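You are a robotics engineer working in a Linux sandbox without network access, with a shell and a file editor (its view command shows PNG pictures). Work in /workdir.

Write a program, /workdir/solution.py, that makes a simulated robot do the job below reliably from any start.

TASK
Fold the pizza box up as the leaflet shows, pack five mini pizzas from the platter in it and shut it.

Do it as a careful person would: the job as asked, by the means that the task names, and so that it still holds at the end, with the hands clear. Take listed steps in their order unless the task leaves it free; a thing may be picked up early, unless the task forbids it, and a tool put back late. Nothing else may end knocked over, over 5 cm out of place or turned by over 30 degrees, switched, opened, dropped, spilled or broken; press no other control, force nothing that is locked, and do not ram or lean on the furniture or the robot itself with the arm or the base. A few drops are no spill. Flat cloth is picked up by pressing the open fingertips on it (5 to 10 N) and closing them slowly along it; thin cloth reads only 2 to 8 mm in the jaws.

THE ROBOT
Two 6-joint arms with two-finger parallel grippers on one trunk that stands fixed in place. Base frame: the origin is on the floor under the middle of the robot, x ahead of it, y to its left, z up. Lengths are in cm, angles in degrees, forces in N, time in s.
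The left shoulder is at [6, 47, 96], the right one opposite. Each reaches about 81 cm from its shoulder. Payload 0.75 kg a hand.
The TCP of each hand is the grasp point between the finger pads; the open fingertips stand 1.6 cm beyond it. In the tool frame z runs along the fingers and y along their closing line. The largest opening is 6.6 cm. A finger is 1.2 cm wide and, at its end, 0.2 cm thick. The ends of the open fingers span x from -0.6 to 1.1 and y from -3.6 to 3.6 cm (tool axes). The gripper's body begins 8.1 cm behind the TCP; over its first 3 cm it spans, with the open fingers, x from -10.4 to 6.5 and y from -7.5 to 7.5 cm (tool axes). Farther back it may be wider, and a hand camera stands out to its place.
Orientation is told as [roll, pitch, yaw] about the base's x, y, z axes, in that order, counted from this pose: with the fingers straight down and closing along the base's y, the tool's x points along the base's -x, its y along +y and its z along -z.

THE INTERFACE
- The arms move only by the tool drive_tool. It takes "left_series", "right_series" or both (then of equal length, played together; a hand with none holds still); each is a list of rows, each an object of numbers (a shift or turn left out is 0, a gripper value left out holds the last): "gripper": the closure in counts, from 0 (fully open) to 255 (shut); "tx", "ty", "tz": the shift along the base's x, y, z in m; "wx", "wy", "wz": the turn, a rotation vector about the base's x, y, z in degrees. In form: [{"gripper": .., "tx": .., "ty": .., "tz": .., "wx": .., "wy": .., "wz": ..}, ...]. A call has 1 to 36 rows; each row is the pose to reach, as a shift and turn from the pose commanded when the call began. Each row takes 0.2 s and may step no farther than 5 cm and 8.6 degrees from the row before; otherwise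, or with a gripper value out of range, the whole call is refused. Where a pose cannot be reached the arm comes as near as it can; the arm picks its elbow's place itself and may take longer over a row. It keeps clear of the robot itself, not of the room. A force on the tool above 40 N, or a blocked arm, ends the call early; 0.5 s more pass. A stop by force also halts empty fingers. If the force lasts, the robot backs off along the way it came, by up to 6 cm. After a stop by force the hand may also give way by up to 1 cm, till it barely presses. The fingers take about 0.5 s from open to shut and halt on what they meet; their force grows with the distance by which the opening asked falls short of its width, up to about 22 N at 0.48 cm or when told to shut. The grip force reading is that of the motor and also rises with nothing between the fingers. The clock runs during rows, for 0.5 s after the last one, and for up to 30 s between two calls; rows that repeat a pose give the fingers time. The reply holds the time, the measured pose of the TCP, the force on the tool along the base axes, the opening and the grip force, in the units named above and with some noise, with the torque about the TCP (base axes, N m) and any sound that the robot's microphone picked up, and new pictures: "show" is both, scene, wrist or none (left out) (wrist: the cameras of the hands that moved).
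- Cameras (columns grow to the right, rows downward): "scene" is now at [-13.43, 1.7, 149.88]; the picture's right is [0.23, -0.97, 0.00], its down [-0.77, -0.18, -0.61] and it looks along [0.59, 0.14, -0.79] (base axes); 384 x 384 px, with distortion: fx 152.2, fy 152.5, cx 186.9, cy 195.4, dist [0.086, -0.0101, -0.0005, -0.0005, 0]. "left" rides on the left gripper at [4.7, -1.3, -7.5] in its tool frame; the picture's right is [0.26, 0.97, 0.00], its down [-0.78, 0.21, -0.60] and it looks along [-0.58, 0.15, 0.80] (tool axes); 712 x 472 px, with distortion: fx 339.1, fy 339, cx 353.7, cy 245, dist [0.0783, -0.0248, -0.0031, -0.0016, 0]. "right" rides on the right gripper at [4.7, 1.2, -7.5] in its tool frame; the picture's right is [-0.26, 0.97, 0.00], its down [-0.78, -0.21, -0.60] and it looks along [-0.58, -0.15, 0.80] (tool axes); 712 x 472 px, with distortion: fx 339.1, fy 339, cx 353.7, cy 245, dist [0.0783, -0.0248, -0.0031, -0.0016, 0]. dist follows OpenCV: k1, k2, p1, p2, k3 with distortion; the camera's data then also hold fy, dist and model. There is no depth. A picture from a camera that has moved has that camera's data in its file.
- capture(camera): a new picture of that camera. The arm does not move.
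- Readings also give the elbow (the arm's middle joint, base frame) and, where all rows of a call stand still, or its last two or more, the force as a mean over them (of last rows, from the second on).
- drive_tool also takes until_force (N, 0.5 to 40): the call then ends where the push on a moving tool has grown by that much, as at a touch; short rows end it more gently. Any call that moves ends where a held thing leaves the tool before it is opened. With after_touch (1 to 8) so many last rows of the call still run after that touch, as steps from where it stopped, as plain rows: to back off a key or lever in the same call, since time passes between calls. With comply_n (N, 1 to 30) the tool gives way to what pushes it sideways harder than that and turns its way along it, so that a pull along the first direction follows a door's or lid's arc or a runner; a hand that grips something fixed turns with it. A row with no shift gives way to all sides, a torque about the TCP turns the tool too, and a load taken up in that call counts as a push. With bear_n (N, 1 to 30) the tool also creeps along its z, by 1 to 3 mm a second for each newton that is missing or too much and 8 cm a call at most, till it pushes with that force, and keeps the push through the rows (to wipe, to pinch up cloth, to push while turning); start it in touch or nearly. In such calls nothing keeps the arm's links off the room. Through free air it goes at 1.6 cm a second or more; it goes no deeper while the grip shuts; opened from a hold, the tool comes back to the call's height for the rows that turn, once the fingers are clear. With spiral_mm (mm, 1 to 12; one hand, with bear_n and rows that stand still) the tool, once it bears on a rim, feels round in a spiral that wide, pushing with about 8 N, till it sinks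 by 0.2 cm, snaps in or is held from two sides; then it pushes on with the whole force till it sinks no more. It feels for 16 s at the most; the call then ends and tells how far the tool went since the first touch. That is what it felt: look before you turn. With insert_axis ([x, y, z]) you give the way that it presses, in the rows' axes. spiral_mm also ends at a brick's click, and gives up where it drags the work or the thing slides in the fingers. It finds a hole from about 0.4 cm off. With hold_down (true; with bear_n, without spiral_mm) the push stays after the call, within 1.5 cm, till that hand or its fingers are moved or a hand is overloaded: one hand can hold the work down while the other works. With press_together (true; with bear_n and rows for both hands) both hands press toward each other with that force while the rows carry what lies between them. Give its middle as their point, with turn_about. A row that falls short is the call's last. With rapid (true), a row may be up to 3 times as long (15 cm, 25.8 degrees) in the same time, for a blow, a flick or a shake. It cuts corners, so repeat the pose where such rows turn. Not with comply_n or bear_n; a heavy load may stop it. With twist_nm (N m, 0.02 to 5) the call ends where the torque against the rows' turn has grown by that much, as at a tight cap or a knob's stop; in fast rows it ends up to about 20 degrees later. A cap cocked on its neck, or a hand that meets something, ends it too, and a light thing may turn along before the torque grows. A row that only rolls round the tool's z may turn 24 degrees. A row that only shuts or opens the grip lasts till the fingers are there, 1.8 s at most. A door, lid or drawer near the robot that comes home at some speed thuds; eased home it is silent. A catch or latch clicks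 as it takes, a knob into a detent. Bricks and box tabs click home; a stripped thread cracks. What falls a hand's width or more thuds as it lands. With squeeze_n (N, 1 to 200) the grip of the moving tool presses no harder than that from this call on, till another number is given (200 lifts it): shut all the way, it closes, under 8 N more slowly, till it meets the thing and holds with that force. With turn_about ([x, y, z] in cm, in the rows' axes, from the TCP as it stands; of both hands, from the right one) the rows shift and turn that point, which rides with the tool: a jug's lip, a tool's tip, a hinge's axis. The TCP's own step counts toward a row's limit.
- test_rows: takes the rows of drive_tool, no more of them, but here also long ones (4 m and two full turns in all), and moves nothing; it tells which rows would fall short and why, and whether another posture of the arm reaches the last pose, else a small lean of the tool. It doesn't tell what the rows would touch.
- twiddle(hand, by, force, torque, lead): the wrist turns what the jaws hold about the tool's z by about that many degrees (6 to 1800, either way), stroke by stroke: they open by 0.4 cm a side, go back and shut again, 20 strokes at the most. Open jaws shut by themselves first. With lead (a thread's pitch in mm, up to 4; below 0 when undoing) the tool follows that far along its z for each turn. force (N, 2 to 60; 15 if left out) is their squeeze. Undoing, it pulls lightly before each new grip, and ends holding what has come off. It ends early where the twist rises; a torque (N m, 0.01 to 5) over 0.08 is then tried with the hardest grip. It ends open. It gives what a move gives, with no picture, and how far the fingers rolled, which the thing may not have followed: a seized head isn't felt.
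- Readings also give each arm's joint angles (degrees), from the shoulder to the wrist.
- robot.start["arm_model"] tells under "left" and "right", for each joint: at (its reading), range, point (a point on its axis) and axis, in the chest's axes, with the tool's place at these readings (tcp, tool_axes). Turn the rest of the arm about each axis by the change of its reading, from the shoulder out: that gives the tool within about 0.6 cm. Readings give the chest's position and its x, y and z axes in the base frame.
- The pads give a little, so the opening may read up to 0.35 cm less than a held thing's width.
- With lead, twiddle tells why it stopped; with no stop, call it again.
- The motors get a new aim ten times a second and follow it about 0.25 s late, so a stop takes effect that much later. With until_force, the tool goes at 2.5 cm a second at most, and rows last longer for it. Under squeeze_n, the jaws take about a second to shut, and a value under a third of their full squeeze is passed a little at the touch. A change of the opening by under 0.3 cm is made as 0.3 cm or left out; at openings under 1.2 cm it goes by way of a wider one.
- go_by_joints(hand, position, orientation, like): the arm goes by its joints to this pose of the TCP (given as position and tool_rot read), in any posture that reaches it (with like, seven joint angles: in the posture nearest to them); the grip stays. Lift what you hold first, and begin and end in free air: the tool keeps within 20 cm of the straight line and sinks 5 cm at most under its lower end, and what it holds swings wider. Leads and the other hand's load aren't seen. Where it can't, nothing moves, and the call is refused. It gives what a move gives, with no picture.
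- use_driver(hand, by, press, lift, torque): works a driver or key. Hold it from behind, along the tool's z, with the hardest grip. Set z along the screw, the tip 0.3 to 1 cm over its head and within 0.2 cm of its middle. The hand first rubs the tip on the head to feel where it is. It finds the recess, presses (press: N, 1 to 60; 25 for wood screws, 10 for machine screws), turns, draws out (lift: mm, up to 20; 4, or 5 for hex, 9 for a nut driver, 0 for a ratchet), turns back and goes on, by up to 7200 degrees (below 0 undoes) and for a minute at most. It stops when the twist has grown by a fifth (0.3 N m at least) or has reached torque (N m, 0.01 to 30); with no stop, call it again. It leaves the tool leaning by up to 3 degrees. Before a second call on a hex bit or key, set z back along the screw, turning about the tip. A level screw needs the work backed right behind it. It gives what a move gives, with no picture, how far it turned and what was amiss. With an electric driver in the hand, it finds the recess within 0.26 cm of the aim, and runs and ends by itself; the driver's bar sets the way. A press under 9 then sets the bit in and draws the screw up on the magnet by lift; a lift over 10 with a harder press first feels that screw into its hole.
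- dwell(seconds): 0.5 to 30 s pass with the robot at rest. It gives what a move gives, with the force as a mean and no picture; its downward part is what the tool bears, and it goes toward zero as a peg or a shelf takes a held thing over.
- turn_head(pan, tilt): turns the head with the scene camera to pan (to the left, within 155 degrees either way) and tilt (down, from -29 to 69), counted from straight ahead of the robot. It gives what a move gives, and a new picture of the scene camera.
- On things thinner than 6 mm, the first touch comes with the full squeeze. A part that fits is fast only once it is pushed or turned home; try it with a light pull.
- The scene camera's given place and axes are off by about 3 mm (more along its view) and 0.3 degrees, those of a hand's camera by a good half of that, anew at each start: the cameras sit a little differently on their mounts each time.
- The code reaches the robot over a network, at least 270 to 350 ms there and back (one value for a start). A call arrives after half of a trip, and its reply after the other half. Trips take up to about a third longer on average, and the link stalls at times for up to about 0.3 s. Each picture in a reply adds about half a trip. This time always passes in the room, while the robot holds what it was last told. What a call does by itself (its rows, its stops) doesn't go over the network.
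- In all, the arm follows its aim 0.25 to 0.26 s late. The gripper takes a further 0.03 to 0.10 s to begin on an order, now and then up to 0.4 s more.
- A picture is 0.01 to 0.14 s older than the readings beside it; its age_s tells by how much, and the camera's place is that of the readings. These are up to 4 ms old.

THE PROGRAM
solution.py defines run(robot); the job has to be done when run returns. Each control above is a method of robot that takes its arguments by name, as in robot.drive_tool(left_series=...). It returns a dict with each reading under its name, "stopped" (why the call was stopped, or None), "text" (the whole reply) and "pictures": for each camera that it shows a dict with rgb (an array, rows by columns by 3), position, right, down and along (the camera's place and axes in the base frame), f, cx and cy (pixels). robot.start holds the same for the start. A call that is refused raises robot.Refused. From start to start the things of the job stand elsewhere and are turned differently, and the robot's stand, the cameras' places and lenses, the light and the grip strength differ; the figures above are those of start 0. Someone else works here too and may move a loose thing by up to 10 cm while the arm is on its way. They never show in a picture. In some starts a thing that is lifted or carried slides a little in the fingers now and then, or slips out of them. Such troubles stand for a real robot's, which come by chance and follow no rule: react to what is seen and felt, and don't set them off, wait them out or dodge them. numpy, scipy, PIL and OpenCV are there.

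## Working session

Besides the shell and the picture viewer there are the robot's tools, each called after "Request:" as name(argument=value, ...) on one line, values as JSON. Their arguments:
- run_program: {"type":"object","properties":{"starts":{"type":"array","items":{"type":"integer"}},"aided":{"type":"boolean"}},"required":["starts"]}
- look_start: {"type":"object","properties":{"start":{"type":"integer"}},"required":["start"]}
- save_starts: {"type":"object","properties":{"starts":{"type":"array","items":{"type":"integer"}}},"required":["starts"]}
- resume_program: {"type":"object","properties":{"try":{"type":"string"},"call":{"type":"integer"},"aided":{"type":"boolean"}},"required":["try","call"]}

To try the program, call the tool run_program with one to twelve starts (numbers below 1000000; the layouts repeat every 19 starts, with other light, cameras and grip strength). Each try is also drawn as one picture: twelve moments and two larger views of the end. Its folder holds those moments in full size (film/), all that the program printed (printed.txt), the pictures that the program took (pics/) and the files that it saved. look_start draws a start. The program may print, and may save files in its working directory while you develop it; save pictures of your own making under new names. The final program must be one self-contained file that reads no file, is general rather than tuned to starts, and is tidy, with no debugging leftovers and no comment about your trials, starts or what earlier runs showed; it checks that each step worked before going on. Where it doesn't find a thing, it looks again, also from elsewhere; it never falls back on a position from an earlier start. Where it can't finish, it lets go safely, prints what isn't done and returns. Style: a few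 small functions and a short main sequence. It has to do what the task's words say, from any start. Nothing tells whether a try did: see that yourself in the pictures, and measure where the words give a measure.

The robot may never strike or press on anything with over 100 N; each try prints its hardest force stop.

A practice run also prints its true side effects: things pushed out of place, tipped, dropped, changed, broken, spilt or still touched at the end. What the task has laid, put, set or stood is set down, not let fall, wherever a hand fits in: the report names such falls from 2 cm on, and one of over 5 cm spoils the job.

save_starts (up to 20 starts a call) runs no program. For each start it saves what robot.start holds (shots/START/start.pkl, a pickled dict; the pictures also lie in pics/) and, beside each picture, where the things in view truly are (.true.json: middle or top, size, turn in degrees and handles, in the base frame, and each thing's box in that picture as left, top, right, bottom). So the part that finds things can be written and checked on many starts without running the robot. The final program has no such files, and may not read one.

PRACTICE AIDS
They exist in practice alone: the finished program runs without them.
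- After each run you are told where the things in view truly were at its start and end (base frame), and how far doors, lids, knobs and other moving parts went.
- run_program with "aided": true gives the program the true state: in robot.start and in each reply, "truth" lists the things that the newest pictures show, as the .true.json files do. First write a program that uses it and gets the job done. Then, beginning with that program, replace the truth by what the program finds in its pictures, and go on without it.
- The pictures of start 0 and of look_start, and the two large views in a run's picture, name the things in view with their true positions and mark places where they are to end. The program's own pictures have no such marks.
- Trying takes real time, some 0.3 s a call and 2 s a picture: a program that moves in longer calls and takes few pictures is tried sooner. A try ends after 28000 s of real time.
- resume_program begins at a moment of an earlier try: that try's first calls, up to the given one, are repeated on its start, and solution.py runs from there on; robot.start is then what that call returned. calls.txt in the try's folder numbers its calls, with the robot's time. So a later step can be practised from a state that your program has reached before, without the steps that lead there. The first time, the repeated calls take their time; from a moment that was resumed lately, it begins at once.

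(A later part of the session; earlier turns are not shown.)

Request:
run_program(starts=[7,26,64,49,53,55,41,43,46,48], aided=true)

```text
start 7: the program ran to its end; ended at 1107 s after 478 calls; force stops 3, the hardest at 43 N; side effects: none; picture: runs/069_start7/film.png
truly, at the start (base frame, cm): pizza box middle [30.2, 18.2, 74.1], turned -175.0 degrees; mini pizza middle [36.9, -29.5, 76.0], turned -63.0 degrees; pizza box inside top [30.2, 18.0, 74.3], turned -175.0 degrees; mini pizza middle [32.2, -37.6, 76.0], turned 7.0 degrees; mini pizza middle [45.5, -29.9, 76.0], turned 157.0 degrees; mini pizza middle [49.2, -38.6, 76.0], turned 87.0 degrees; mini pizza middle [40.7, -38.1, 76.0], turned -133.0 degrees; pizza box back wall middle [31.2, 5.6, 74.1], turned to -0.0 degrees (shut 90.0, open 0.0); pizza box lid middle [32.2, -6.4, 74.1], turned to 0.0 degrees (shut 90.0, open 0.0); pizza box right lid wing middle [21.2, -7.6, 74.1], turned to 0.0 degrees (shut 90.0, open 0.0); pizza box left back ear middle [43.2, 6.7, 74.1], turned to 0.0 degrees (shut 90.0, open 0.0); pizza box left lid wing middle [43.3, -5.8, 74.1], turned to 0.0 degrees (shut 90.0, open 0.0); pizza box right side middle [18.1, 17.2, 74.1], turned to 0.0 degrees (shut 90.0, open 0.0); pizza box lid flap middle [33.1, -17.9, 74.1], turned to 0.0 degrees (shut 90.0, open 0.0); platter middle [40.9, -33.9, 74.6], turned 87.0 degrees; pizza box left side middle [42.2, 19.2, 74.1], turned to 0.0 degrees (shut 90.0, open 0.0)
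truly, at the end (base frame, cm): pizza box middle [13.9, 26.2, 74.1], turned -62.0 degrees; mini pizza middle [36.9, -29.5, 76.0], turned -63.0 degrees; mini pizza middle [32.2, -37.6, 76.0], turned 7.0 degrees; mini pizza middle [45.5, -29.9, 76.0], turned 157.0 degrees; mini pizza middle [49.2, -38.6, 76.0], turned 87.0 degrees; mini pizza middle [40.7, -38.1, 76.0], turned -133.0 degrees; platter middle [40.9, -33.9, 74.6], turned 87.0 degrees; pizza box back wall middle [25.0, 32.1, 74.2], turned to -0.0 degrees (shut 90.0, open 0.0); pizza box left lid wing middle [30.6, 47.8, 74.2], turned to 0.1 degrees (shut 90.0, open 0.0); pizza box lid middle [35.6, 37.9, 74.1], turned to 0.0 degrees (shut 90.0, open 0.0); pizza box right back ear middle [30.6, 21.5, 74.2], turned to 0.1 degrees (shut 90.0, open 0.0); pizza box right side middle [19.6, 15.6, 74.2], turned to 0.0 degrees (shut 90.0, open 0.0); pizza box right lid wing middle [41.1, 28.2, 74.2], turned to 0.1 degrees (shut 90.0, open 0.0); pizza box lid flap middle [45.8, 43.4, 74.2], turned to 0.0 degrees (shut 90.0, open 0.0)
truly, parts that move: pizza box back wall turns from 90 (shut) to 0 (open) degrees: -0 at the start, -0.3 to -0 on the way, -0 at the end; pizza box lid turns from 90 (shut) to 0 (open) degrees: 0 at the start, 0 to 0.1 on the way, 0 at the end; pizza box right lid wing turns from 90 (shut) to 0 (open) degrees: 0 at the start, 0 to 0.1 on the way, 0.1 at the end; pizza box left back ear turns from 90 (shut) to 0 (open) degrees: 0 at the start, 0 to 0 on the way, 0 at the end; pizza box left lid wing turns from 90 (shut) to 0 (open) degrees: 0 at the start, 0 to 0.1 on the way, 0.1 at the end; pizza box right side turns from 90 (shut) to 0 (open) degrees: 0 at the start, 0 to 0 on the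 way, 0 at the end; pizza box lid flap turns from 90 (shut) to 0 (open) degrees: 0 at the start, 0 to 0.2 on the way, 0 at the end; pizza box left side turns from 90 (shut) to 0 (open) degrees: 0 at the start, 0 to 0 on the way, 0 at the end
Stopped: could not turn the blank round. Not done: lay out, raise sides, tuck ears, raise front, roll front, raise lid, pack, shut.
END [ 13.9  26.2 -62. ] be- 0 side- 0 back -0 wing- 0 lid 0 fe- -0 front -0 be+ 0 side+ 0

start 26: the program ran to its end; ended at 1058 s after 422 calls; force stops 9, the hardest at 42 N; side effects: none; picture: runs/069_start26/film.png
truly, at the start (base frame, cm): pizza box middle [30.2, 18.2, 74.1], turned -175.0 degrees; mini pizza middle [36.9, -29.5, 76.0], turned -63.0 degrees; pizza box inside top [30.2, 18.0, 74.3], turned -175.0 degrees; mini pizza middle [32.2, -37.6, 76.0], turned 7.0 degrees; mini pizza middle [45.5, -29.9, 76.0], turned 157.0 degrees; mini pizza middle [49.2, -38.6, 76.0], turned 87.0 degrees; mini pizza middle [40.7, -38.1, 76.0], turned -133.0 degrees; pizza box lid middle [32.2, -6.4, 74.1], turned to 0.0 degrees (shut 90.0, open 0.0); pizza box back wall middle [31.2, 5.6, 74.1], turned to -0.0 degrees (shut 90.0, open 0.0); pizza box right lid wing middle [21.2, -7.6, 74.1], turned to 0.0 degrees (shut 90.0, open 0.0); pizza box left lid wing middle [43.3, -5.8, 74.1], turned to 0.0 degrees (shut 90.0, open 0.0); platter middle [40.9, -33.9, 74.6], turned 87.0 degrees; pizza box left back ear middle [43.2, 6.7, 74.1], turned to 0.0 degrees (shut 90.0, open 0.0); pizza box lid flap middle [33.1, -17.9, 74.1], turned to 0.0 degrees (shut 90.0, open 0.0); pizza box right side middle [18.1, 17.2, 74.1], turned to 0.0 degrees (shut 90.0, open 0.0); pizza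 box left side middle [42.2, 19.2, 74.1], turned to 0.0 degrees (shut 90.0, open 0.0)
truly, at the end (base frame, cm): pizza box middle [19.7, 20.3, 74.2], turned -94.0 degrees; mini pizza middle [36.9, -29.5, 76.0], turned -63.0 degrees; mini pizza middle [32.2, -37.6, 76.0], turned 7.0 degrees; mini pizza middle [45.5, -29.9, 76.0], turned 157.0 degrees; mini pizza middle [49.2, -38.6, 76.0], turned 87.0 degrees; mini pizza middle [40.7, -38.1, 76.0], turned -133.0 degrees; pizza box left side middle [20.5, 32.3, 74.2], turned to 0.1 degrees (shut 90.0, open 0.0); pizza box back wall middle [32.2, 19.4, 74.2], turned to -0.0 degrees (shut 90.0, open 0.0); pizza box left back ear middle [33.0, 31.4, 74.2], turned to 0.0 degrees (shut 90.0, open 0.0); pizza box right side middle [18.9, 8.2, 74.2], turned to 0.1 degrees (shut 90.0, open 0.0); pizza box right back ear middle [31.4, 7.4, 74.2], turned to 0.2 degrees (shut 90.0, open 0.0); pizza box lid middle [44.2, 18.6, 74.1], turned to 0.0 degrees (shut 90.0, open 0.0); platter middle [40.9, -33.9, 74.6], turned 87.0 degrees; pizza box left lid wing middle [45.3, 29.7, 74.2], turned to 0.2 degrees (shut 90.0, open 0.0); pizza box right lid wing middle [43.8, 7.5, 74.2], turned to 0.2 degrees (shut 90.0, open 0.0); pizza box lid flap middle [55.8, 17.9, 74.2], turned to 0.0 degrees (shut 90.0, open 0.0)
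truly, parts that move: pizza box lid turns from 90 (shut) to 0 (open) degrees: 0 at the start, 0 to 0.1 on the way, 0 at the end; pizza box back wall turns from 90 (shut) to 0 (open) degrees: -0 at the start, -0.2 to -0 on the way, -0 at the end; pizza box right lid wing turns from 90 (shut) to 0 (open) degrees: 0 at the start, 0 to 0.2 on the way, 0.2 at the end; pizza box left lid wing turns from 90 (shut) to 0 (open) degrees: 0 at the start, 0 to 0.3 on the way, 0.2 at the end; pizza box left back ear turns from 90 (shut) to 0 (open) degrees: 0 at the start, 0 to 0.1 on the way, 0 at the end; pizza box lid flap turns from 90 (shut) to 0 (open) degrees: 0 at the start, 0 to 0.1 on the way, 0 at the end; pizza box right side turns from 90 (shut) to 0 (open) degrees: 0 at the start, 0 to 0.3 on the way, 0.1 at the end; pizza box left side turns from 90 (shut) to 0 (open) degrees: 0 at the start, 0 to 0.1 on the way, 0.1 at the end
Stopped: could not turn the blank round. Not done: lay out, raise sides, tuck ears, raise front, roll front, raise lid, pack, shut.
END [ 19.7  20.3 -94. ] side- 0 back -0 be- 0 front -0 side+ 0 fe- -0 top -0 be+ 0 inner 0

start 64: the program ran to its end; ended at 89 s after 34 calls; force stops 1, the hardest at 51 N; side effects: none; picture: runs/069_start64/film.png
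truly, at the start (base frame, cm): pizza box middle [30.2, 18.2, 74.1], turned -175.0 degrees; mini pizza middle [36.9, -29.5, 76.0], turned -63.0 degrees; pizza box inside top [30.2, 18.0, 74.3], turned -175.0 degrees; mini pizza middle [32.2, -37.6, 76.0], turned 7.0 degrees; mini pizza middle [45.5, -29.9, 76.0], turned 157.0 degrees; mini pizza middle [49.2, -38.6, 76.0], turned 87.0 degrees; mini pizza middle [40.7, -38.1, 76.0], turned -133.0 degrees; pizza box back wall middle [31.2, 5.6, 74.1], turned to -0.0 degrees (shut 90.0, open 0.0); pizza box lid middle [32.2, -6.4, 74.1], turned to 0.0 degrees (shut 90.0, open 0.0); pizza box left back ear middle [43.2, 6.7, 74.1], turned to 0.0 degrees (shut 90.0, open 0.0); pizza box left lid wing middle [43.3, -5.8, 74.1], turned to 0.0 degrees (shut 90.0, open 0.0); pizza box right lid wing middle [21.2, -7.6, 74.1], turned to 0.0 degrees (shut 90.0, open 0.0); pizza box left side middle [42.2, 19.2, 74.1], turned to 0.0 degrees (shut 90.0, open 0.0); pizza box lid flap middle [33.1, -17.9, 74.1], turned to 0.0 degrees (shut 90.0, open 0.0); platter middle [40.9, -33.9, 74.6], turned 87.0 degrees; pizza box front wall middle [29.1, 30.7, 74.1], turned to -0.0 degrees (shut 90.0, open 0.0)
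truly, at the end (base frame, cm): pizza box middle [30.1, 18.2, 74.2], turned -175.0 degrees; mini pizza middle [36.9, -29.5, 76.0], turned -63.0 degrees; pizza box inside top [30.1, 18.0, 74.3], turned -175.0 degrees; mini pizza middle [32.2, -37.6, 76.0], turned 7.0 degrees; mini pizza middle [45.5, -29.9, 76.0], turned 157.0 degrees; mini pizza middle [49.2, -38.6, 76.0], turned 87.0 degrees; mini pizza middle [40.7, -38.1, 76.0], turned -133.0 degrees; pizza box front wall middle [29.1, 30.7, 74.1], turned to 0.0 degrees (shut 90.0, open 0.0); pizza box wall top middle [28.9, 33.4, 74.2], turned to 0.5 degrees (shut 90.0, open 0.0); pizza box inner wall middle [28.7, 36.1, 74.2], turned to -0.0 degrees (shut 90.0, open 0.0); pizza box left front ear middle [41.1, 31.8, 74.2], turned to 0.0 degrees (shut 90.0, open 0.0); pizza box left side middle [42.2, 19.1, 74.2], turned to 0.0 degrees (shut 90.0, open 0.0); pizza box back wall middle [31.2, 5.6, 74.2], turned to -0.0 degrees (shut 90.0, open 0.0); platter middle [40.9, -33.9, 74.6], turned 87.0 degrees; pizza box left back ear middle [43.2, 6.7, 74.2], turned to 0.0 degrees (shut 90.0, open 0.0); pizza box lid flap middle [33.1, -17.9, 74.1], turned to 0.0 degrees (shut 90.0, open 0.0)
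truly, parts that move: pizza box back wall turns from 90 (shut) to 0 (open) degrees: -0 at the start, -0 to -0 on the way, -0 at the end; pizza box lid turns from 90 (shut) to 0 (open) degrees: 0 at the start, 0 to 0 on the way, 0 at the end; pizza box left back ear turns from 90 (shut) to 0 (open) degrees: 0 at the start, 0 to 0 on the way, 0 at the end; pizza box left lid wing turns from 90 (shut) to 0 (open) degrees: 0 at the start, 0 to 0 on the way, 0 at the end; pizza box right lid wing turns from 90 (shut) to 0 (open) degrees: 0 at the start, 0 to 0 on the way, 0 at the end; pizza box left side turns from 90 (shut) to 0 (open) degrees: 0 at the start, 0 to 0 on the way, 0 at the end; pizza box lid flap turns from 90 (shut) to 0 (open) degrees: 0 at the start, 0 to 0 on the way, 0 at the end; pizza box front wall turns from 90 (shut) to 0 (open) degrees: -0 at the start, -0 to -0 on the way, 0 at the end
Stopped: stopped in row 9 (left hand): the force on the tool passed its limit at 51 N (the readings are from after the stop); the commanded pose is now the measured one. Not done: lay out, raise sides, tuck ears, raise front, roll front, raise lid, pack, shut.
END [  30.1   18.2 -175. ] front 0 top 0 inner -0 fe- 0 side- 0 side+ 0 back -0 be- 0

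start 49: the program ran to its end; ended at 1664 s after 551 calls; force stops 0; side effects: none; picture: runs/069_start49/film.png
truly, at the start (base frame, cm): pizza box middle [45.9, 2.0, 74.1], turned -3.0 degrees; mini pizza middle [39.9, -24.4, 76.0], turned -97.0 degrees; pizza box inside top [45.9, 2.2, 74.3], turned -3.0 degrees; mini pizza middle [35.0, -40.7, 76.0], turned -17.0 degrees; mini pizza middle [37.5, -32.6, 76.0], turned 123.0 degrees; mini pizza middle [46.8, -30.8, 76.0], turned -167.0 degrees; mini pizza middle [44.3, -39.1, 76.0], turned 53.0 degrees; pizza box left side middle [33.8, 2.7, 74.1], turned to 0.0 degrees (shut 90.0, open 0.0); pizza box left front ear middle [33.1, -10.0, 74.1], turned to -0.0 degrees (shut 90.0, open 0.0); platter middle [41.5, -33.8, 74.6], turned -17.0 degrees; pizza box left back ear middle [34.6, 15.2, 74.1], turned to 0.0 degrees (shut 90.0, open 0.0); pizza box front wall middle [45.1, -10.5, 74.1], turned to -0.0 degrees (shut 90.0, open 0.0); pizza box wall top middle [44.9, -13.3, 74.1], turned to -0.0 degrees (shut 90.0, open 0.0); pizza box inner wall middle [44.8, -16.0, 74.1], turned to 0.0 degrees (shut 90.0, open 0.0); pizza box back wall middle [46.6, 14.6, 74.1], turned to -0.0 degrees (shut 90.0, open 0.0); pizza box right side middle [57.9, 1.3, 74.1], turned to 0.0 degrees (shut 90.0, open 0.0)
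truly, at the end (base frame, cm): pizza box middle [41.7, -1.5, 74.1], turned 0.0 degrees; pizza box inside top [41.7, -1.4, 74.3], turned 0.0 degrees; platter middle [41.5, -33.8, 74.6], turned -17.0 degrees; pizza box wall top middle [41.8, -11.4, 79.0], turned to 87.8 degrees (shut 90.0, open 0.0); pizza box front wall middle [41.8, -11.7, 76.6], turned to 89.4 degrees (shut 90.0, open 0.0); pizza box left back ear middle [34.8, 8.3, 76.5], turned to 89.6 degrees (shut 90.0, open 0.0); pizza box inner wall middle [41.8, -11.0, 76.6], turned to 91.3 degrees (shut 90.0, open 0.0); pizza box lid flap middle [41.8, -10.6, 76.6], turned to 86.0 degrees (shut 90.0, open 0.0); pizza box back wall middle [41.7, 8.7, 76.6], turned to 87.5 degrees (shut 90.0, open 0.0); pizza box right back ear middle [48.7, 8.3, 76.6], turned to 89.6 degrees (shut 90.0, open 0.0); pizza box left side middle [32.1, -1.6, 76.6], turned to 91.0 degrees (shut 90.0, open 0.0); pizza box lid middle [41.7, -0.8, 78.7], turned to 93.7 degrees (shut 90.0, open 0.0)
truly, parts that move: pizza box left side turns from 90 (shut) to 0 (open) degrees: 0 at the start, 0 to 136.6 on the way, 91 at the end; pizza box left front ear turns from 90 (shut) to 0 (open) degrees: -0 at the start, -3.8 to 140.7 on the way, 89.6 at the end; pizza box left back ear turns from 90 (shut) to 0 (open) degrees: 0 at the start, -3.8 to 171.9 on the way, 89.6 at the end; pizza box front wall turns from 90 (shut) to 0 (open) degrees: -0 at the start, -0.1 to 98.3 on the way, 89.4 at the end; pizza box wall top turns from 90 (shut) to 0 (open) degrees: -0 at the start, -0.1 to 88 on the way, 87.8 at the end; pizza box inner wall turns from 90 (shut) to 0 (open) degrees: 0 at the start, -0.2 to 111 on the way, 91.3 at the end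; pizza box back wall turns from 90 (shut) to 0 (open) degrees: -0 at the start, -0.3 to 90.5 on the way, 87.5 at the end; pizza box right side turns from 90 (shut) to 0 (open) degrees: 0 at the start, 0 to 135.7 on the way, 89.4 at the end
END [41.7 -1.5  0. ] top 88 front 89 be- 90 inner 91 flap 86 back 88 be+ 90 side- 91 wing- 89 lid 94

start 53: the program ran to its end; ended at 1436 s after 487 calls; force stops 0; side effects: none; picture: runs/069_start53/film.png
truly, at the start (base frame, cm): pizza box middle [36.1, 2.5, 74.1], turned -1.0 degrees; mini pizza middle [52.4, -38.0, 76.0], turned 131.0 degrees; pizza box inside top [36.1, 2.6, 74.3], turned -1.0 degrees; mini pizza middle [43.6, -23.4, 76.0], turned -149.0 degrees; mini pizza middle [43.0, -38.7, 76.0], turned 61.0 degrees; mini pizza middle [48.0, -30.7, 76.0], turned -9.0 degrees; mini pizza middle [38.6, -31.3, 76.0], turned -79.0 degrees; pizza box left front ear middle [23.9, -10.1, 74.1], turned to -0.0 degrees (shut 90.0, open 0.0); pizza box left side middle [24.1, 2.6, 74.1], turned to 0.0 degrees (shut 90.0, open 0.0); pizza box front wall middle [36.0, -10.1, 74.1], turned to -0.0 degrees (shut 90.0, open 0.0); pizza box wall top middle [35.9, -12.8, 74.1], turned to 0.0 degrees (shut 90.0, open 0.0); pizza box inner wall middle [35.9, -15.5, 74.1], turned to 0.0 degrees (shut 90.0, open 0.0); pizza box left back ear middle [24.3, 15.2, 74.1], turned to 0.0 degrees (shut 90.0, open 0.0); pizza box right front ear middle [48.0, -10.4, 74.1], turned to -0.0 degrees (shut 90.0, open 0.0); pizza box right side middle [48.2, 2.3, 74.1], turned to 0.0 degrees (shut 90.0, open 0.0); pizza box back wall middle [36.3, 15.1, 74.1], turned to -0.0 degrees (shut 90.0, open 0.0)
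truly, at the end (base frame, cm): pizza box middle [40.1, -0.9, 74.1], turned -3.0 degrees; pizza box inside top [40.1, -0.8, 74.3], turned -3.0 degrees; platter middle [44.4, -32.9, 74.6], turned -149.0 degrees; pizza box wall top middle [39.5, -10.8, 79.0], turned to 89.0 degrees (shut 90.0, open 0.0); pizza box left front ear middle [32.7, -10.4, 76.6], turned to 89.6 degrees (shut 90.0, open 0.0); pizza box left back ear middle [33.7, 9.3, 76.6], turned to 89.9 degrees (shut 90.0, open 0.0); pizza box front wall middle [39.5, -11.1, 76.6], turned to 89.4 degrees (shut 90.0, open 0.0); pizza box inner wall middle [39.5, -10.4, 76.6], turned to 90.1 degrees (shut 90.0, open 0.0); pizza box lid flap middle [39.5, -10.0, 76.6], turned to 86.3 degrees (shut 90.0, open 0.0); pizza box back wall middle [40.7, 9.3, 76.6], turned to 87.8 degrees (shut 90.0, open 0.0); pizza box right back ear middle [47.6, 8.4, 76.6], turned to 89.9 degrees (shut 90.0, open 0.0); pizza box left side middle [30.4, -0.4, 76.6], turned to 89.4 degrees (shut 90.0, open 0.0); pizza box lid middle [40.1, -0.3, 78.7], turned to 93.5 degrees (shut 90.0, open 0.0); pizza box right lid wing middle [49.1, -1.1, 76.8], turned to 95.6 degrees (shut 90.0, open 0.0); pizza box right side middle [49.7, -1.5, 76.6], turned to 89.4 degrees (shut 90.0, open 0.0)
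truly, parts that move: pizza box left front ear turns from 90 (shut) to 0 (open) degrees: -0 at the start, -5.2 to 144.3 on the way, 89.6 at the end; pizza box left side turns from 90 (shut) to 0 (open) degrees: 0 at the start, 0 to 137.2 on the way, 89.4 at the end; pizza box front wall turns from 90 (shut) to 0 (open) degrees: -0 at the start, -0.1 to 100.1 on the way, 89.4 at the end; pizza box wall top turns from 90 (shut) to 0 (open) degrees: 0 at the start, 0 to 96.8 on the way, 89 at the end; pizza box inner wall turns from 90 (shut) to 0 (open) degrees: 0 at the start, -0.1 to 111.2 on the way, 90.1 at the end; pizza box left back ear turns from 90 (shut) to 0 (open) degrees: 0 at the start, -5.2 to 172 on the way, 89.9 at the end; pizza box right front ear turns from 90 (shut) to 0 (open) degrees: -0 at the start, -0.4 to 145.7 on the way, 89.6 at the end; pizza box right side turns from 90 (shut) to 0 (open) degrees: 0 at the start, 0 to 134.3 on the way, 89.4 at the end
END [40.1 -0.9 -3. ] top 89 fe- 90 be- 90 front 89 inner 90 flap 86 back 88 be+ 90 side- 89 wing- 90 lid 94 wing+ 96 side+ 89

start 55: the program ran to its end; ended at 1466 s after 498 calls; force stops 2, the hardest at 46 N; side effects: none; picture: runs/069_start55/film.png
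truly, at the start (base frame, cm): pizza box middle [35.2, 9.3, 74.1], turned -4.0 degrees; mini pizza middle [54.0, -25.3, 76.0], turned -166.0 degrees; pizza box inside top [35.2, 9.4, 74.3], turned -4.0 degrees; mini pizza middle [45.5, -25.8, 76.0], turned 54.0 degrees; mini pizza middle [37.0, -26.3, 76.0], turned -86.0 degrees; mini pizza middle [50.3, -33.9, 76.0], turned 124.0 degrees; mini pizza middle [41.7, -34.5, 76.0], turned -16.0 degrees; pizza box front wall middle [34.2, -3.3, 74.1], turned to -0.0 degrees (shut 90.0, open 0.0); pizza box wall top middle [34.0, -6.0, 74.1], turned to 0.0 degrees (shut 90.0, open 0.0); pizza box left front ear middle [22.2, -2.6, 74.1], turned to -0.0 degrees (shut 90.0, open 0.0); platter middle [45.8, -30.0, 74.6], turned -86.0 degrees; pizza box inner wall middle [33.8, -8.7, 74.1], turned to 0.0 degrees (shut 90.0, open 0.0); pizza box left side middle [23.1, 10.2, 74.1], turned to 0.0 degrees (shut 90.0, open 0.0); pizza box right front ear middle [46.2, -4.3, 74.1], turned to -0.0 degrees (shut 90.0, open 0.0); pizza box right side middle [47.2, 8.4, 74.1], turned to 0.0 degrees (shut 90.0, open 0.0); pizza box back wall middle [36.1, 21.8, 74.1], turned to -0.0 degrees (shut 90.0, open 0.0)
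truly, at the end (base frame, cm): pizza box middle [41.9, -1.8, 74.2], turned -1.0 degrees; mini pizza middle [54.0, -25.3, 76.0], turned -166.0 degrees; pizza box inside top [41.9, -1.7, 74.3], turned -1.0 degrees; mini pizza middle [45.5, -25.8, 76.0], turned 54.0 degrees; mini pizza middle [37.0, -26.3, 76.0], turned -86.0 degrees; mini pizza middle [50.3, -33.9, 76.0], turned 124.0 degrees; mini pizza middle [41.7, -34.5, 76.0], turned -16.0 degrees; pizza box left lid wing middle [31.4, 23.4, 74.2], turned to 0.0 degrees (shut 90.0, open 0.0); pizza box lid flap middle [42.8, 33.6, 75.7], turned to 53.4 degrees (shut 90.0, open 0.0); pizza box lid middle [42.5, 22.8, 74.1], turned to 0.0 degrees (shut 90.0, open 0.0); pizza box left back ear middle [35.1, 8.3, 76.6], turned to 87.1 degrees (shut 90.0, open 0.0); pizza box right lid wing middle [51.5, 22.9, 76.0], turned to 96.4 degrees (shut 90.0, open 0.0); pizza box back wall middle [42.2, 10.7, 74.2], turned to -0.0 degrees (shut 90.0, open 0.0); platter middle [45.8, -30.0, 74.6], turned -86.0 degrees; pizza box wall top middle [41.6, -11.7, 79.0], turned to 89.6 degrees (shut 90.0, open 0.0); pizza box right back ear middle [49.1, 7.8, 76.6], turned to 90.6 degrees (shut 90.0, open 0.0)
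truly, parts that move: pizza box front wall turns from 90 (shut) to 0 (open) degrees: -0 at the start, -0.1 to 100.1 on the way, 89.4 at the end; pizza box wall top turns from 90 (shut) to 0 (open) degrees: 0 at the start, 0 to 96.5 on the way, 89.6 at the end; pizza box left front ear turns from 90 (shut) to 0 (open) degrees: -0 at the start, -3.3 to 145.9 on the way, 89.6 at the end; pizza box inner wall turns from 90 (shut) to 0 (open) degrees: 0 at the start, 0 to 109.6 on the way, 89.5 at the end; pizza box left side turns from 90 (shut) to 0 (open) degrees: 0 at the start, 0 to 136.3 on the way, 89.5 at the end; pizza box right front ear turns from 90 (shut) to 0 (open) degrees: -0 at the start, -3.3 to 145.3 on the way, 89.6 at the end; pizza box right side turns from 90 (shut) to 0 (open) degrees: 0 at the start, 0 to 136.2 on the way, 89.2 at the end; pizza box back wall turns from 90 (shut) to 0 (open) degrees: -0 at the start, -0.1 to 0.4 on the way, -0 at the end
Stopped: could not lift the edge of the wing-. Not done: raise lid, pack, shut.
END [41.9 -1.8 -1. ] wing- 0 flap 53 lid 0 be- 87 wing+ 96 back -0 top 90 be+ 91

start 41: the program ran to its end; ended at 1516 s after 511 calls; force stops 1, the hardest at 43 N; side effects: none; picture: runs/069_start41/film.png
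truly, at the start (base frame, cm): pizza box middle [45.9, 6.6, 74.1], turned 10.0 degrees; mini pizza middle [47.8, -23.2, 76.0], turned 46.0 degrees; pizza box inside top [45.9, 6.8, 74.3], turned 10.0 degrees; mini pizza middle [42.9, -31.3, 76.0], turned -24.0 degrees; mini pizza middle [51.5, -31.9, 76.0], turned 116.0 degrees; mini pizza middle [56.3, -23.8, 76.0], turned -174.0 degrees; mini pizza middle [39.3, -22.6, 76.0], turned -94.0 degrees; pizza box left side middle [34.1, 4.5, 74.1], turned to 0.0 degrees (shut 90.0, open 0.0); platter middle [47.5, -27.4, 74.6], turned -94.0 degrees; pizza box left back ear middle [32.0, 16.9, 74.1], turned to 0.0 degrees (shut 90.0, open 0.0); pizza box left front ear middle [36.2, -8.0, 74.1], turned to -0.0 degrees (shut 90.0, open 0.0); pizza box back wall middle [43.8, 19.0, 74.1], turned to -0.0 degrees (shut 90.0, open 0.0); pizza box front wall middle [48.1, -5.8, 74.1], turned to -0.0 degrees (shut 90.0, open 0.0); pizza box wall top middle [48.5, -8.5, 74.1], turned to 0.0 degrees (shut 90.0, open 0.0); pizza box inner wall middle [49.0, -11.2, 74.1], turned to 0.0 degrees (shut 90.0, open 0.0); pizza box right side middle [57.8, 8.6, 74.1], turned to 0.0 degrees (shut 90.0, open 0.0)
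truly, at the end (base frame, cm): pizza box middle [40.9, -1.7, 74.1], turned -2.0 degrees; pizza box inside top [40.9, -1.6, 74.3], turned -2.0 degrees; pizza box wall top middle [40.5, -11.6, 79.0], turned to 88.5 degrees (shut 90.0, open 0.0); platter middle [47.5, -27.4, 74.6], turned -94.0 degrees; pizza box left front ear middle [33.8, -11.3, 76.6], turned to 89.6 degrees (shut 90.0, open 0.0); pizza box front wall middle [40.5, -11.9, 76.6], turned to 89.4 degrees (shut 90.0, open 0.0); pizza box inner wall middle [40.5, -11.2, 76.6], turned to 90.6 degrees (shut 90.0, open 0.0); pizza box left back ear middle [34.3, 8.3, 76.6], turned to 89.9 degrees (shut 90.0, open 0.0); pizza box lid flap middle [40.6, -10.8, 76.3], turned to 85.6 degrees (shut 90.0, open 0.0); pizza box back wall middle [41.3, 8.5, 76.6], turned to 87.8 degrees (shut 90.0, open 0.0); pizza box right back ear middle [48.2, 7.8, 76.6], turned to 89.9 degrees (shut 90.0, open 0.0); pizza box left side middle [31.2, -1.4, 76.6], turned to 89.5 degrees (shut 90.0, open 0.0); pizza box lid middle [40.9, -1.1, 78.6], turned to 94.2 degrees (shut 90.0, open 0.0); pizza box right lid wing middle [49.9, -1.6, 76.7], turned to 95.0 degrees (shut 90.0, open 0.0); pizza box right side middle [50.5, -2.1, 76.6], turned to 89.5 degrees (shut 90.0, open 0.0)
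truly, parts that move: pizza box left side turns from 90 (shut) to 0 (open) degrees: 0 at the start, 0 to 135.7 on the way, 89.5 at the end; pizza box left back ear turns from 90 (shut) to 0 (open) degrees: 0 at the start, -2.3 to 172 on the way, 89.9 at the end; pizza box left front ear turns from 90 (shut) to 0 (open) degrees: -0 at the start, -2.3 to 143.7 on the way, 89.6 at the end; pizza box back wall turns from 90 (shut) to 0 (open) degrees: -0 at the start, -0.1 to 90.5 on the way, 87.8 at the end; pizza box front wall turns from 90 (shut) to 0 (open) degrees: -0 at the start, -0.1 to 99.9 on the way, 89.4 at the end; pizza box wall top turns from 90 (shut) to 0 (open) degrees: 0 at the start, 0 to 89.6 on the way, 88.5 at the end; pizza box inner wall turns from 90 (shut) to 0 (open) degrees: 0 at the start, 0 to 112.2 on the way, 90.6 at the end; pizza box right side turns from 90 (shut) to 0 (open) degrees: 0 at the start, 0 to 138.6 on the way, 89.5 at the end
END [40.9 -1.7 -2. ] top 88 fe- 90 front 89 inner 91 be- 90 flap 86 back 88 be+ 90 side- 90 wing- 89 lid 94 wing+ 95 side+ 90

start 43: the program ran to its end; ended at 1587 s after 536 calls; force stops 1, the hardest at 40 N; side effects: none; picture: runs/069_start43/film.png
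truly, at the start (base frame, cm): pizza box middle [41.7, 12.0, 74.1], turned -5.0 degrees; mini pizza middle [52.1, -33.6, 76.0], turned 131.0 degrees; pizza box inside top [41.7, 12.2, 74.3], turned -5.0 degrees; mini pizza middle [43.7, -35.2, 76.0], turned -9.0 degrees; mini pizza middle [46.3, -26.2, 76.0], turned 61.0 degrees; mini pizza middle [38.0, -27.8, 76.0], turned -79.0 degrees; mini pizza middle [54.7, -24.6, 76.0], turned -159.0 degrees; pizza box front wall middle [40.6, -0.5, 74.1], turned to -0.0 degrees (shut 90.0, open 0.0); pizza box left front ear middle [28.6, 0.4, 74.1], turned to -0.0 degrees (shut 90.0, open 0.0); pizza box wall top middle [40.4, -3.3, 74.1], turned to 0.0 degrees (shut 90.0, open 0.0); pizza box left side middle [29.7, 13.1, 74.1], turned to 0.0 degrees (shut 90.0, open 0.0); platter middle [47.1, -30.3, 74.6], turned -79.0 degrees; pizza box inner wall middle [40.1, -5.9, 74.1], turned to 0.0 degrees (shut 90.0, open 0.0); pizza box right front ear middle [52.6, -1.7, 74.1], turned to -0.0 degrees (shut 90.0, open 0.0); pizza box right side middle [53.7, 10.9, 74.1], turned to 0.0 degrees (shut 90.0, open 0.0); pizza box back wall middle [42.8, 24.5, 74.1], turned to -0.0 degrees (shut 90.0, open 0.0)
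truly, at the end (base frame, cm): pizza box middle [41.7, -2.4, 74.1], turned -3.0 degrees; pizza box inside top [41.8, -2.2, 74.3], turned -3.0 degrees; platter middle [47.1, -30.3, 74.6], turned -79.0 degrees; pizza box wall top middle [41.3, -12.3, 79.0], turned to 87.8 degrees (shut 90.0, open 0.0); pizza box left front ear middle [34.5, -11.9, 76.6], turned to 89.6 degrees (shut 90.0, open 0.0); pizza box front wall middle [41.3, -12.6, 76.6], turned to 89.4 degrees (shut 90.0, open 0.0); pizza box left back ear middle [35.3, 7.7, 76.6], turned to 90.0 degrees (shut 90.0, open 0.0); pizza box inner wall middle [41.3, -11.9, 76.6], turned to 91.4 degrees (shut 90.0, open 0.0); pizza box lid flap middle [41.3, -11.4, 76.3], turned to 85.7 degrees (shut 90.0, open 0.0); pizza box back wall middle [42.2, 7.8, 76.6], turned to 87.8 degrees (shut 90.0, open 0.0); pizza box right back ear middle [49.2, 7.1, 76.6], turned to 90.0 degrees (shut 90.0, open 0.0); pizza box left side middle [32.1, -2.0, 76.6], turned to 89.5 degrees (shut 90.0, open 0.0); pizza box lid middle [41.8, -1.7, 78.6], turned to 94.1 degrees (shut 90.0, open 0.0); pizza box right lid wing middle [50.8, -2.4, 76.7], turned to 95.5 degrees (shut 90.0, open 0.0); pizza box right side middle [51.4, -2.9, 76.6], turned to 89.5 degrees (shut 90.0, open 0.0)
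truly, parts that move: pizza box front wall turns from 90 (shut) to 0 (open) degrees: -0 at the start, -0.1 to 99.4 on the way, 89.4 at the end; pizza box left front ear turns from 90 (shut) to 0 (open) degrees: -0 at the start, -4.2 to 144.7 on the way, 89.6 at the end; pizza box wall top turns from 90 (shut) to 0 (open) degrees: 0 at the start, 0 to 87.9 on the way, 87.8 at the end; pizza box left side turns from 90 (shut) to 0 (open) degrees: 0 at the start, 0 to 136.8 on the way, 89.5 at the end; pizza box inner wall turns from 90 (shut) to 0 (open) degrees: 0 at the start, 0 to 112.1 on the way, 91.4 at the end; pizza box right front ear turns from 90 (shut) to 0 (open) degrees: -0 at the start, -5.6 to 141.2 on the way, 89.6 at the end; pizza box right side turns from 90 (shut) to 0 (open) degrees: 0 at the start, 0 to 137.7 on the way, 89.5 at the end; pizza box back wall turns from 90 (shut) to 0 (open) degrees: -0 at the start, -0.1 to 90.6 on the way, 87.8 at the end
END [41.7 -2.4 -3. ] top 88 fe- 90 front 89 be- 90 inner 91 flap 86 back 88 be+ 90 side- 90 wing- 90 lid 94 wing+ 96 side+ 90

start 46: the program ran to its end; ended at 1442 s after 475 calls; force stops 0; side effects: none; picture: runs/069_start46/film.png
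truly, at the start (base frame, cm): pizza box middle [43.7, 5.3, 74.1], turned 6.0 degrees; mini pizza middle [41.8, -37.8, 76.0], turned -79.0 degrees; pizza box inside top [43.6, 5.5, 74.3], turned 6.0 degrees; mini pizza middle [38.1, -29.2, 76.0], turned -149.0 degrees; mini pizza middle [36.4, -44.4, 76.0], turned 61.0 degrees; mini pizza middle [32.6, -35.8, 76.0], turned -9.0 degrees; mini pizza middle [47.2, -31.3, 76.0], turned 141.0 degrees; pizza box left side middle [31.7, 4.0, 74.1], turned to 0.0 degrees (shut 90.0, open 0.0); pizza box left front ear middle [33.0, -8.7, 74.1], turned to -0.0 degrees (shut 90.0, open 0.0); platter middle [38.6, -35.2, 74.6], turned 141.0 degrees; pizza box left back ear middle [30.3, 16.5, 74.1], turned to 0.0 degrees (shut 90.0, open 0.0); pizza box front wall middle [45.0, -7.2, 74.1], turned to -0.0 degrees (shut 90.0, open 0.0); pizza box wall top middle [45.3, -9.9, 74.1], turned to 0.0 degrees (shut 90.0, open 0.0); pizza box inner wall middle [45.6, -12.6, 74.1], turned to 0.0 degrees (shut 90.0, open 0.0); pizza box back wall middle [42.3, 17.8, 74.1], turned to -0.0 degrees (shut 90.0, open 0.0); pizza box right side middle [55.7, 6.6, 74.1], turned to 0.0 degrees (shut 90.0, open 0.0)
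truly, at the end (base frame, cm): pizza box middle [40.5, -0.8, 74.1], turned -5.0 degrees; pizza box inside top [40.5, -0.6, 74.3], turned -5.0 degrees; platter middle [38.6, -35.2, 74.6], turned 141.0 degrees; pizza box wall top middle [39.5, -10.6, 79.0], turned to 88.0 degrees (shut 90.0, open 0.0); pizza box left front ear middle [32.8, -10.0, 76.6], turned to 89.6 degrees (shut 90.0, open 0.0); pizza box left back ear middle [34.4, 9.6, 76.6], turned to 89.7 degrees (shut 90.0, open 0.0); pizza box front wall middle [39.5, -10.9, 76.6], turned to 89.4 degrees (shut 90.0, open 0.0); pizza box inner wall middle [39.6, -10.2, 76.6], turned to 91.2 degrees (shut 90.0, open 0.0); pizza box lid flap middle [39.6, -9.8, 76.7], turned to 86.4 degrees (shut 90.0, open 0.0); pizza box back wall middle [41.4, 9.4, 76.6], turned to 87.6 degrees (shut 90.0, open 0.0); pizza box right back ear middle [48.3, 8.3, 76.6], turned to 89.7 degrees (shut 90.0, open 0.0); pizza box lid middle [40.5, -0.1, 78.8], turned to 93.3 degrees (shut 90.0, open 0.0); pizza box left side middle [30.8, 0.1, 76.6], turned to 89.3 degrees (shut 90.0, open 0.0); pizza box right lid wing middle [49.5, -1.3, 76.9], turned to 95.4 degrees (shut 90.0, open 0.0); pizza box right side middle [50.1, -1.7, 76.6], turned to 89.3 degrees (shut 90.0, open 0.0)
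truly, parts that move: pizza box left side turns from 90 (shut) to 0 (open) degrees: 0 at the start, 0 to 135.6 on the way, 89.3 at the end; pizza box left front ear turns from 90 (shut) to 0 (open) degrees: -0 at the start, -2 to 145.4 on the way, 89.6 at the end; pizza box left back ear turns from 90 (shut) to 0 (open) degrees: 0 at the start, -1.9 to 172 on the way, 89.7 at the end; pizza box front wall turns from 90 (shut) to 0 (open) degrees: -0 at the start, -0.1 to 98.5 on the way, 89.4 at the end; pizza box wall top turns from 90 (shut) to 0 (open) degrees: 0 at the start, 0 to 88.1 on the way, 88 at the end; pizza box inner wall turns from 90 (shut) to 0 (open) degrees: 0 at the start, 0 to 112.3 on the way, 91.2 at the end; pizza box back wall turns from 90 (shut) to 0 (open) degrees: -0 at the start, -0.1 to 90.5 on the way, 87.6 at the end; pizza box right side turns from 90 (shut) to 0 (open) degrees: 0 at the start, 0 to 138.2 on the way, 89.3 at the end
END [40.5 -0.8 -5. ] top 88 fe- 90 be- 90 front 89 inner 91 flap 86 back 88 be+ 90 wing- 90 lid 93 side- 89 wing+ 95 side+ 89

start 48: the program ran to its end; ended at 1385 s after 471 calls; force stops 0; side effects: none; picture: runs/069_start48/film.png
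truly, at the start (base frame, cm): pizza box middle [38.8, 8.1, 74.1], turned 4.0 degrees; mini pizza middle [61.4, -34.8, 76.0], turned 150.0 degrees; pizza box inside top [38.8, 8.2, 74.3], turned 4.0 degrees; mini pizza middle [48.4, -23.9, 76.0], turned -130.0 degrees; mini pizza middle [52.8, -38.6, 76.0], turned 80.0 degrees; mini pizza middle [46.2, -33.0, 76.0], turned -60.0 degrees; mini pizza middle [54.9, -29.4, 76.0], turned 10.0 degrees; pizza box left front ear middle [27.7, -5.5, 74.1], turned to -0.0 degrees (shut 90.0, open 0.0); pizza box left side middle [26.7, 7.2, 74.1], turned to 0.0 degrees (shut 90.0, open 0.0); pizza box front wall middle [39.7, -4.5, 74.1], turned to -0.0 degrees (shut 90.0, open 0.0); pizza box wall top middle [39.9, -7.2, 74.1], turned to -0.0 degrees (shut 90.0, open 0.0); pizza box inner wall middle [40.1, -9.9, 74.1], turned to 0.0 degrees (shut 90.0, open 0.0); pizza box left back ear middle [25.8, 19.7, 74.1], turned to 0.0 degrees (shut 90.0, open 0.0); pizza box right front ear middle [51.8, -3.7, 74.1], turned to -0.0 degrees (shut 90.0, open 0.0); pizza box back wall middle [37.8, 20.6, 74.1], turned to -0.0 degrees (shut 90.0, open 0.0); pizza box right side middle [50.8, 9.0, 74.1], turned to 0.0 degrees (shut 90.0, open 0.0)
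truly, at the end (base frame, cm): pizza box middle [40.7, -1.3, 74.1], turned -2.0 degrees; pizza box inside top [40.7, -1.1, 74.3], turned -2.0 degrees; pizza box wall top middle [40.3, -11.1, 79.0], turned to 84.6 degrees (shut 90.0, open 0.0); pizza box left front ear middle [33.5, -10.9, 76.6], turned to 89.6 degrees (shut 90.0, open 0.0); pizza box front wall middle [40.3, -11.5, 76.6], turned to 89.4 degrees (shut 90.0, open 0.0); pizza box inner wall middle [40.3, -10.8, 76.7], turned to 94.5 degrees (shut 90.0, open 0.0); pizza box lid flap middle [40.3, -10.3, 76.5], turned to 86.0 degrees (shut 90.0, open 0.0); pizza box left back ear middle [34.1, 8.8, 76.6], turned to 89.9 degrees (shut 90.0, open 0.0); platter middle [52.2, -32.6, 74.6], turned -130.0 degrees; pizza box back wall middle [41.0, 9.0, 76.6], turned to 87.7 degrees (shut 90.0, open 0.0); pizza box right back ear middle [48.0, 8.3, 76.6], turned to 89.9 degrees (shut 90.0, open 0.0); pizza box left side middle [31.0, -0.9, 76.6], turned to 89.4 degrees (shut 90.0, open 0.0); pizza box lid middle [40.7, -0.6, 78.7], turned to 93.8 degrees (shut 90.0, open 0.0); pizza box right lid wing middle [49.7, -1.2, 76.8], turned to 95.9 degrees (shut 90.0, open 0.0); pizza box right side middle [50.3, -1.7, 76.6], turned to 89.4 degrees (shut 90.0, open 0.0)
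truly, parts that move: pizza box left front ear turns from 90 (shut) to 0 (open) degrees: -0 at the start, -1.2 to 145.6 on the way, 89.6 at the end; pizza box left side turns from 90 (shut) to 0 (open) degrees: 0 at the start, 0 to 134.8 on the way, 89.4 at the end; pizza box front wall turns from 90 (shut) to 0 (open) degrees: -0 at the start, -0.1 to 99.9 on the way, 89.4 at the end; pizza box wall top turns from 90 (shut) to 0 (open) degrees: -0 at the start, -0 to 84.8 on the way, 84.6 at the end; pizza box inner wall turns from 90 (shut) to 0 (open) degrees: 0 at the start, 0 to 115.5 on the way, 94.5 at the end; pizza box left back ear turns from 90 (shut) to 0 (open) degrees: 0 at the start, -1.3 to 172 on the way, 89.9 at the end; pizza box right front ear turns from 90 (shut) to 0 (open) degrees: -0 at the start, -2.4 to 140.2 on the way, 89.6 at the end; pizza box back wall turns from 90 (shut) to 0 (open) degrees: -0 at the start, -0.3 to 90.5 on the way, 87.7 at the end
END [40.7 -1.3 -2. ] top 85 fe- 90 front 89 inner 94 flap 86 be- 90 back 88 be+ 90 side- 89 wing- 91 lid 94 wing+ 96 side+ 89
```

```bash
cd /workdir; cp -r src tmp/src_069; cut -c1-150 runs/069_start7/dev.txt | sed -n 18,52p; echo; cut -c1-150 runs/069_start26/dev.txt | sed -n 16,44p; echo; cut -c1-170 runs/069_start64/dev.txt | head -20
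```

```text
#94 267s swing (17.6 25.3 -110) err -0.23 0.04 -0.2 [104 0.53] | 
#99 287s swing (16.8 26.6 -93) err 0.00 -0.02 0.1 [106 0.48] | 
#104 306s swing (15.2 27.3 -76) err 0.03 0.01 0.3 [95 0.30] | 
  #107 stopped in row 4 (left hand): the force on the tool passed its limit at 40 N (the readings are from after the stop); the commanded pose is now 
Trying again to turn the blank round: stopped in row 4 (left hand): the force on the tool passed its limit at 40 N (the readings are from after the st
#114 306s search (15.5 28.0 -79) err 0.10 1.40 -2.7  | 
#116 330s recover (15.4 26.6 -76) err -0.03 0.04 -0.0 [90 0.37] | 
  #120 stopped in row 3 (left hand): the force on the tool passed its limit at 43 N (the readings are from after the stop); the commanded pose is now 
Trying again to turn the blank round: stopped in row 3 (left hand): the force on the tool passed its limit at 43 N (the readings are from after the st
#127 330s search (16.0 26.5 -76) err 0.50 0.30 -0.0  | 
#131 360s recover (15.4 26.0 -76) err -0.09 -0.16 0.0 [93 0.21][198 0.30] | 
#139 385s swing (13.5 26.3 -59) err -0.11 -0.16 0.8 [98 0.27][187 0.34] | 
  #142 stopped in row 4 (left hand): the force on the tool passed its limit at 43 N (the readings are from after the stop); the commanded pose is now 
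Trying again to turn the blank round: stopped in row 4 (left hand): the force on the tool passed its limit at 43 N (the readings are from after the st
#149 385s search (14.5 27.0 -62) err 0.60 0.80 -0.2  | 
#155 418s recover (14.5 27.0 -62) err 0.60 0.80 -0.2 [65 0.12][169 0.21][251 0.27] | 
Trying again to turn the blank round: the box is not where it was
#159 418s search (14.5 27.0 -62) err 0.60 0.80 -0.2  | 
#165 440s recover (14.5 27.0 -62) err 0.60 0.80 -0.2 [65 0.10][167 0.21][249 0.27] | 
Trying again to turn the blank round: the box is not where it was
#169 440s search (14.5 27.0 -62) err 0.60 0.80 -0.2  | 
#175 462s recover (14.5 27.0 -62) err 0.60 0.80 -0.2 [66 0.11][163 0.20][252 0.27] | 
Trying again to turn the blank round: the box is not where it was
#180 462s search (14.5 27.0 -62) err 0.60 0.80 -0.2  | 
#186 485s recover (14.5 27.0 -62) err 0.60 0.80 -0.2 [65 0.12][164 0.21][250 0.27] | 
Trying again to turn the blank round: the box is not where it was
#190 485s search (14.5 27.0 -62) err 0.60 0.80 -0.2  | 
#196 506s recover (14.5 27.0 -62) err 0.60 0.80 -0.2 [65 0.13][164 0.22][247 0.27] | 
Trying again to turn the blank round: the box is not where it was
#200 506s search (14.5 27.0 -62) err 0.60 0.80 -0.2  | 
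#206 528s recover (14.5 27.0 -62) err 0.60 0.80 -0.2 [65 0.13][164 0.21][244 0.28] | 
Trying again to turn the blank round: the box is not where it was
#211 528s search (14.5 27.0 -62) err 0.60 0.80 -0.2  | 
#217 551s recover (14.5 27.0 -62) err 0.60 0.80 -0.2 [62 0.09][159 0.21][249 0.27] | 
Trying again to turn the blank round: the box is not where it was

#76 201s slide (22.4 26.7 -150) err -0.23 -0.06 0.6 [102 0.59] | 
#81 219s swing (23.7 28.9 -136) err -0.23 0.16 -0.1 [125 0.77] | 
#87 234s slide (19.3 25.4 -140) err -0.20 -0.03 -0.1 [99 0.75] | 
#92 252s swing (19.7 27.6 -123) err -0.20 0.11 -0.3 [109 0.77] | 
#98 266s slide (17.0 23.5 -125) err -0.06 -0.10 -0.1 [102 0.76] | 
#103 284s swing (17.1 25.3 -108) err -0.12 0.08 -0.4 [105 0.77] | 
#108 303s swing (16.3 26.4 -91) err -0.11 0.02 -0.0 [102 0.76] | 
#113 323s swing (14.7 27.1 -74) err -0.03 0.18 0.2 [101 0.71] | 
#121 341s slide (17.7 21.8 -89) err 0.04 -0.07 0.6 [26 0.01][236 0.75] | 
#126 360s swing (16.3 24.3 -75) err -0.05 0.16 0.4 [97 0.68] | 
#133 382s swing (14.2 26.3 -60) err 0.01 -0.01 -0.0 [80 0.19][184 0.40] | 
  #136 stopped in row 3 (left hand): the force on the tool passed its limit at 41 N (the readings are from after the stop); the commanded pose is now 
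Trying again to turn the blank round: stopped in row 3 (left hand): the force on the tool passed its limit at 41 N (the readings are from after the st
#143 382s search (14.0 26.5 -63) err -0.30 0.30 -2.0  | 
#145 407s recover (14.3 26.2 -61) err 0.04 -0.01 0.3 [63 0.37] | 
  #149 stopped in row 3 (left hand): the force on the tool passed its limit at 40 N (the readings are from after the stop); the commanded pose is now 
Trying again to turn the blank round: stopped in row 3 (left hand): the force on the tool passed its limit at 40 N (the readings are from after the st
#156 407s search (14.0 26.5 -64) err -0.40 0.50 -1.7  | 
#160 437s recover (14.4 25.9 -61) err 0.04 -0.19 0.8 [63 0.25][163 0.42] | 
  #164 stopped in row 4 (left hand): the force on the tool passed its limit at 40 N (the readings are from after the stop); the commanded pose is now 
Trying again to turn the blank round: stopped in row 4 (left hand): the force on the tool passed its limit at 40 N (the readings are from after the st
#171 437s search (14.5 25.5 -64) err -0.30 -0.10 -1.2  | 
#175 469s recover (14.8 25.5 -63) err -0.04 -0.12 -0.2 [62 0.28][153 0.49] | 
#184 491s slide (18.1 22.8 -79) err 0.01 -0.01 0.2 [11 0.01][211 0.66] | 
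#189 510s swing (16.2 25.2 -64) err -0.04 0.10 0.5 [84 0.33] | 
#197 528s slide (18.4 22.5 -78) err 0.03 0.01 0.5 [13 0.00][218 0.66] | 
#202 547s swing (16.4 25.1 -65) err -0.16 0.15 0.4 [89 0.53] | 
  #205 stopped in row 5 (left hand): the force on the tool passed its limit at 40 N (the readings are from after the stop); the commanded pose is now 
Trying again to turn the blank round: stopped in row 5 (left hand): the force on the tool passed its limit at 40 N (the readings are from after the st

== lay_out at #0
#5 0s search (30.0 18.5 -174) err -0.20 0.30 1.0  | 
    misfit l0.5 l0.6 l0.3 l0.4 l0.5 r0.7 r0.7 r0.6 r0.4 r0.9 r0.8 []
    misfit l0.4 l0.6 l0.2 l0.3 l0.3 r0.4 r0.6 r0.3 r0.3 r0.7 r0.4 []
  #31 stopped in row 9 (left hand): the force on the tool passed its limit at 51 N (the readings are from after the stop); the commanded pose is now the measured one
#31 0s calibrated z 73.64 (29.9 18.3 -175) err -0.33 0.22 -0.2  | 
    left [ 0.8   0.24  0.24 -3.27  0.46  2.09] [ 0.05  0.12 -0.01] [-0.17 -0.06 -0.02 -0.    0.03] [0.99 1.02 1.04 0.96]
    right [ 0.54  0.19 -0.07 -0.61 -0.79 -4.6 ] [ 0.08  0.17 -0.07] [ 0.17 -0.12 -0.04 -0.   -0.  ] [1.04 0.77 0.98 0.97]
Stopped: stopped in row 9 (left hand): the force on the tool passed its limit at 51 N (the readings are from after the stop); the commanded pose is now the measured one. 
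END [  30.1   18.2 -175. ] front 0 top 0 inner -0 fe- 0 side- 0 side+ 0 back -0 be- 0
```

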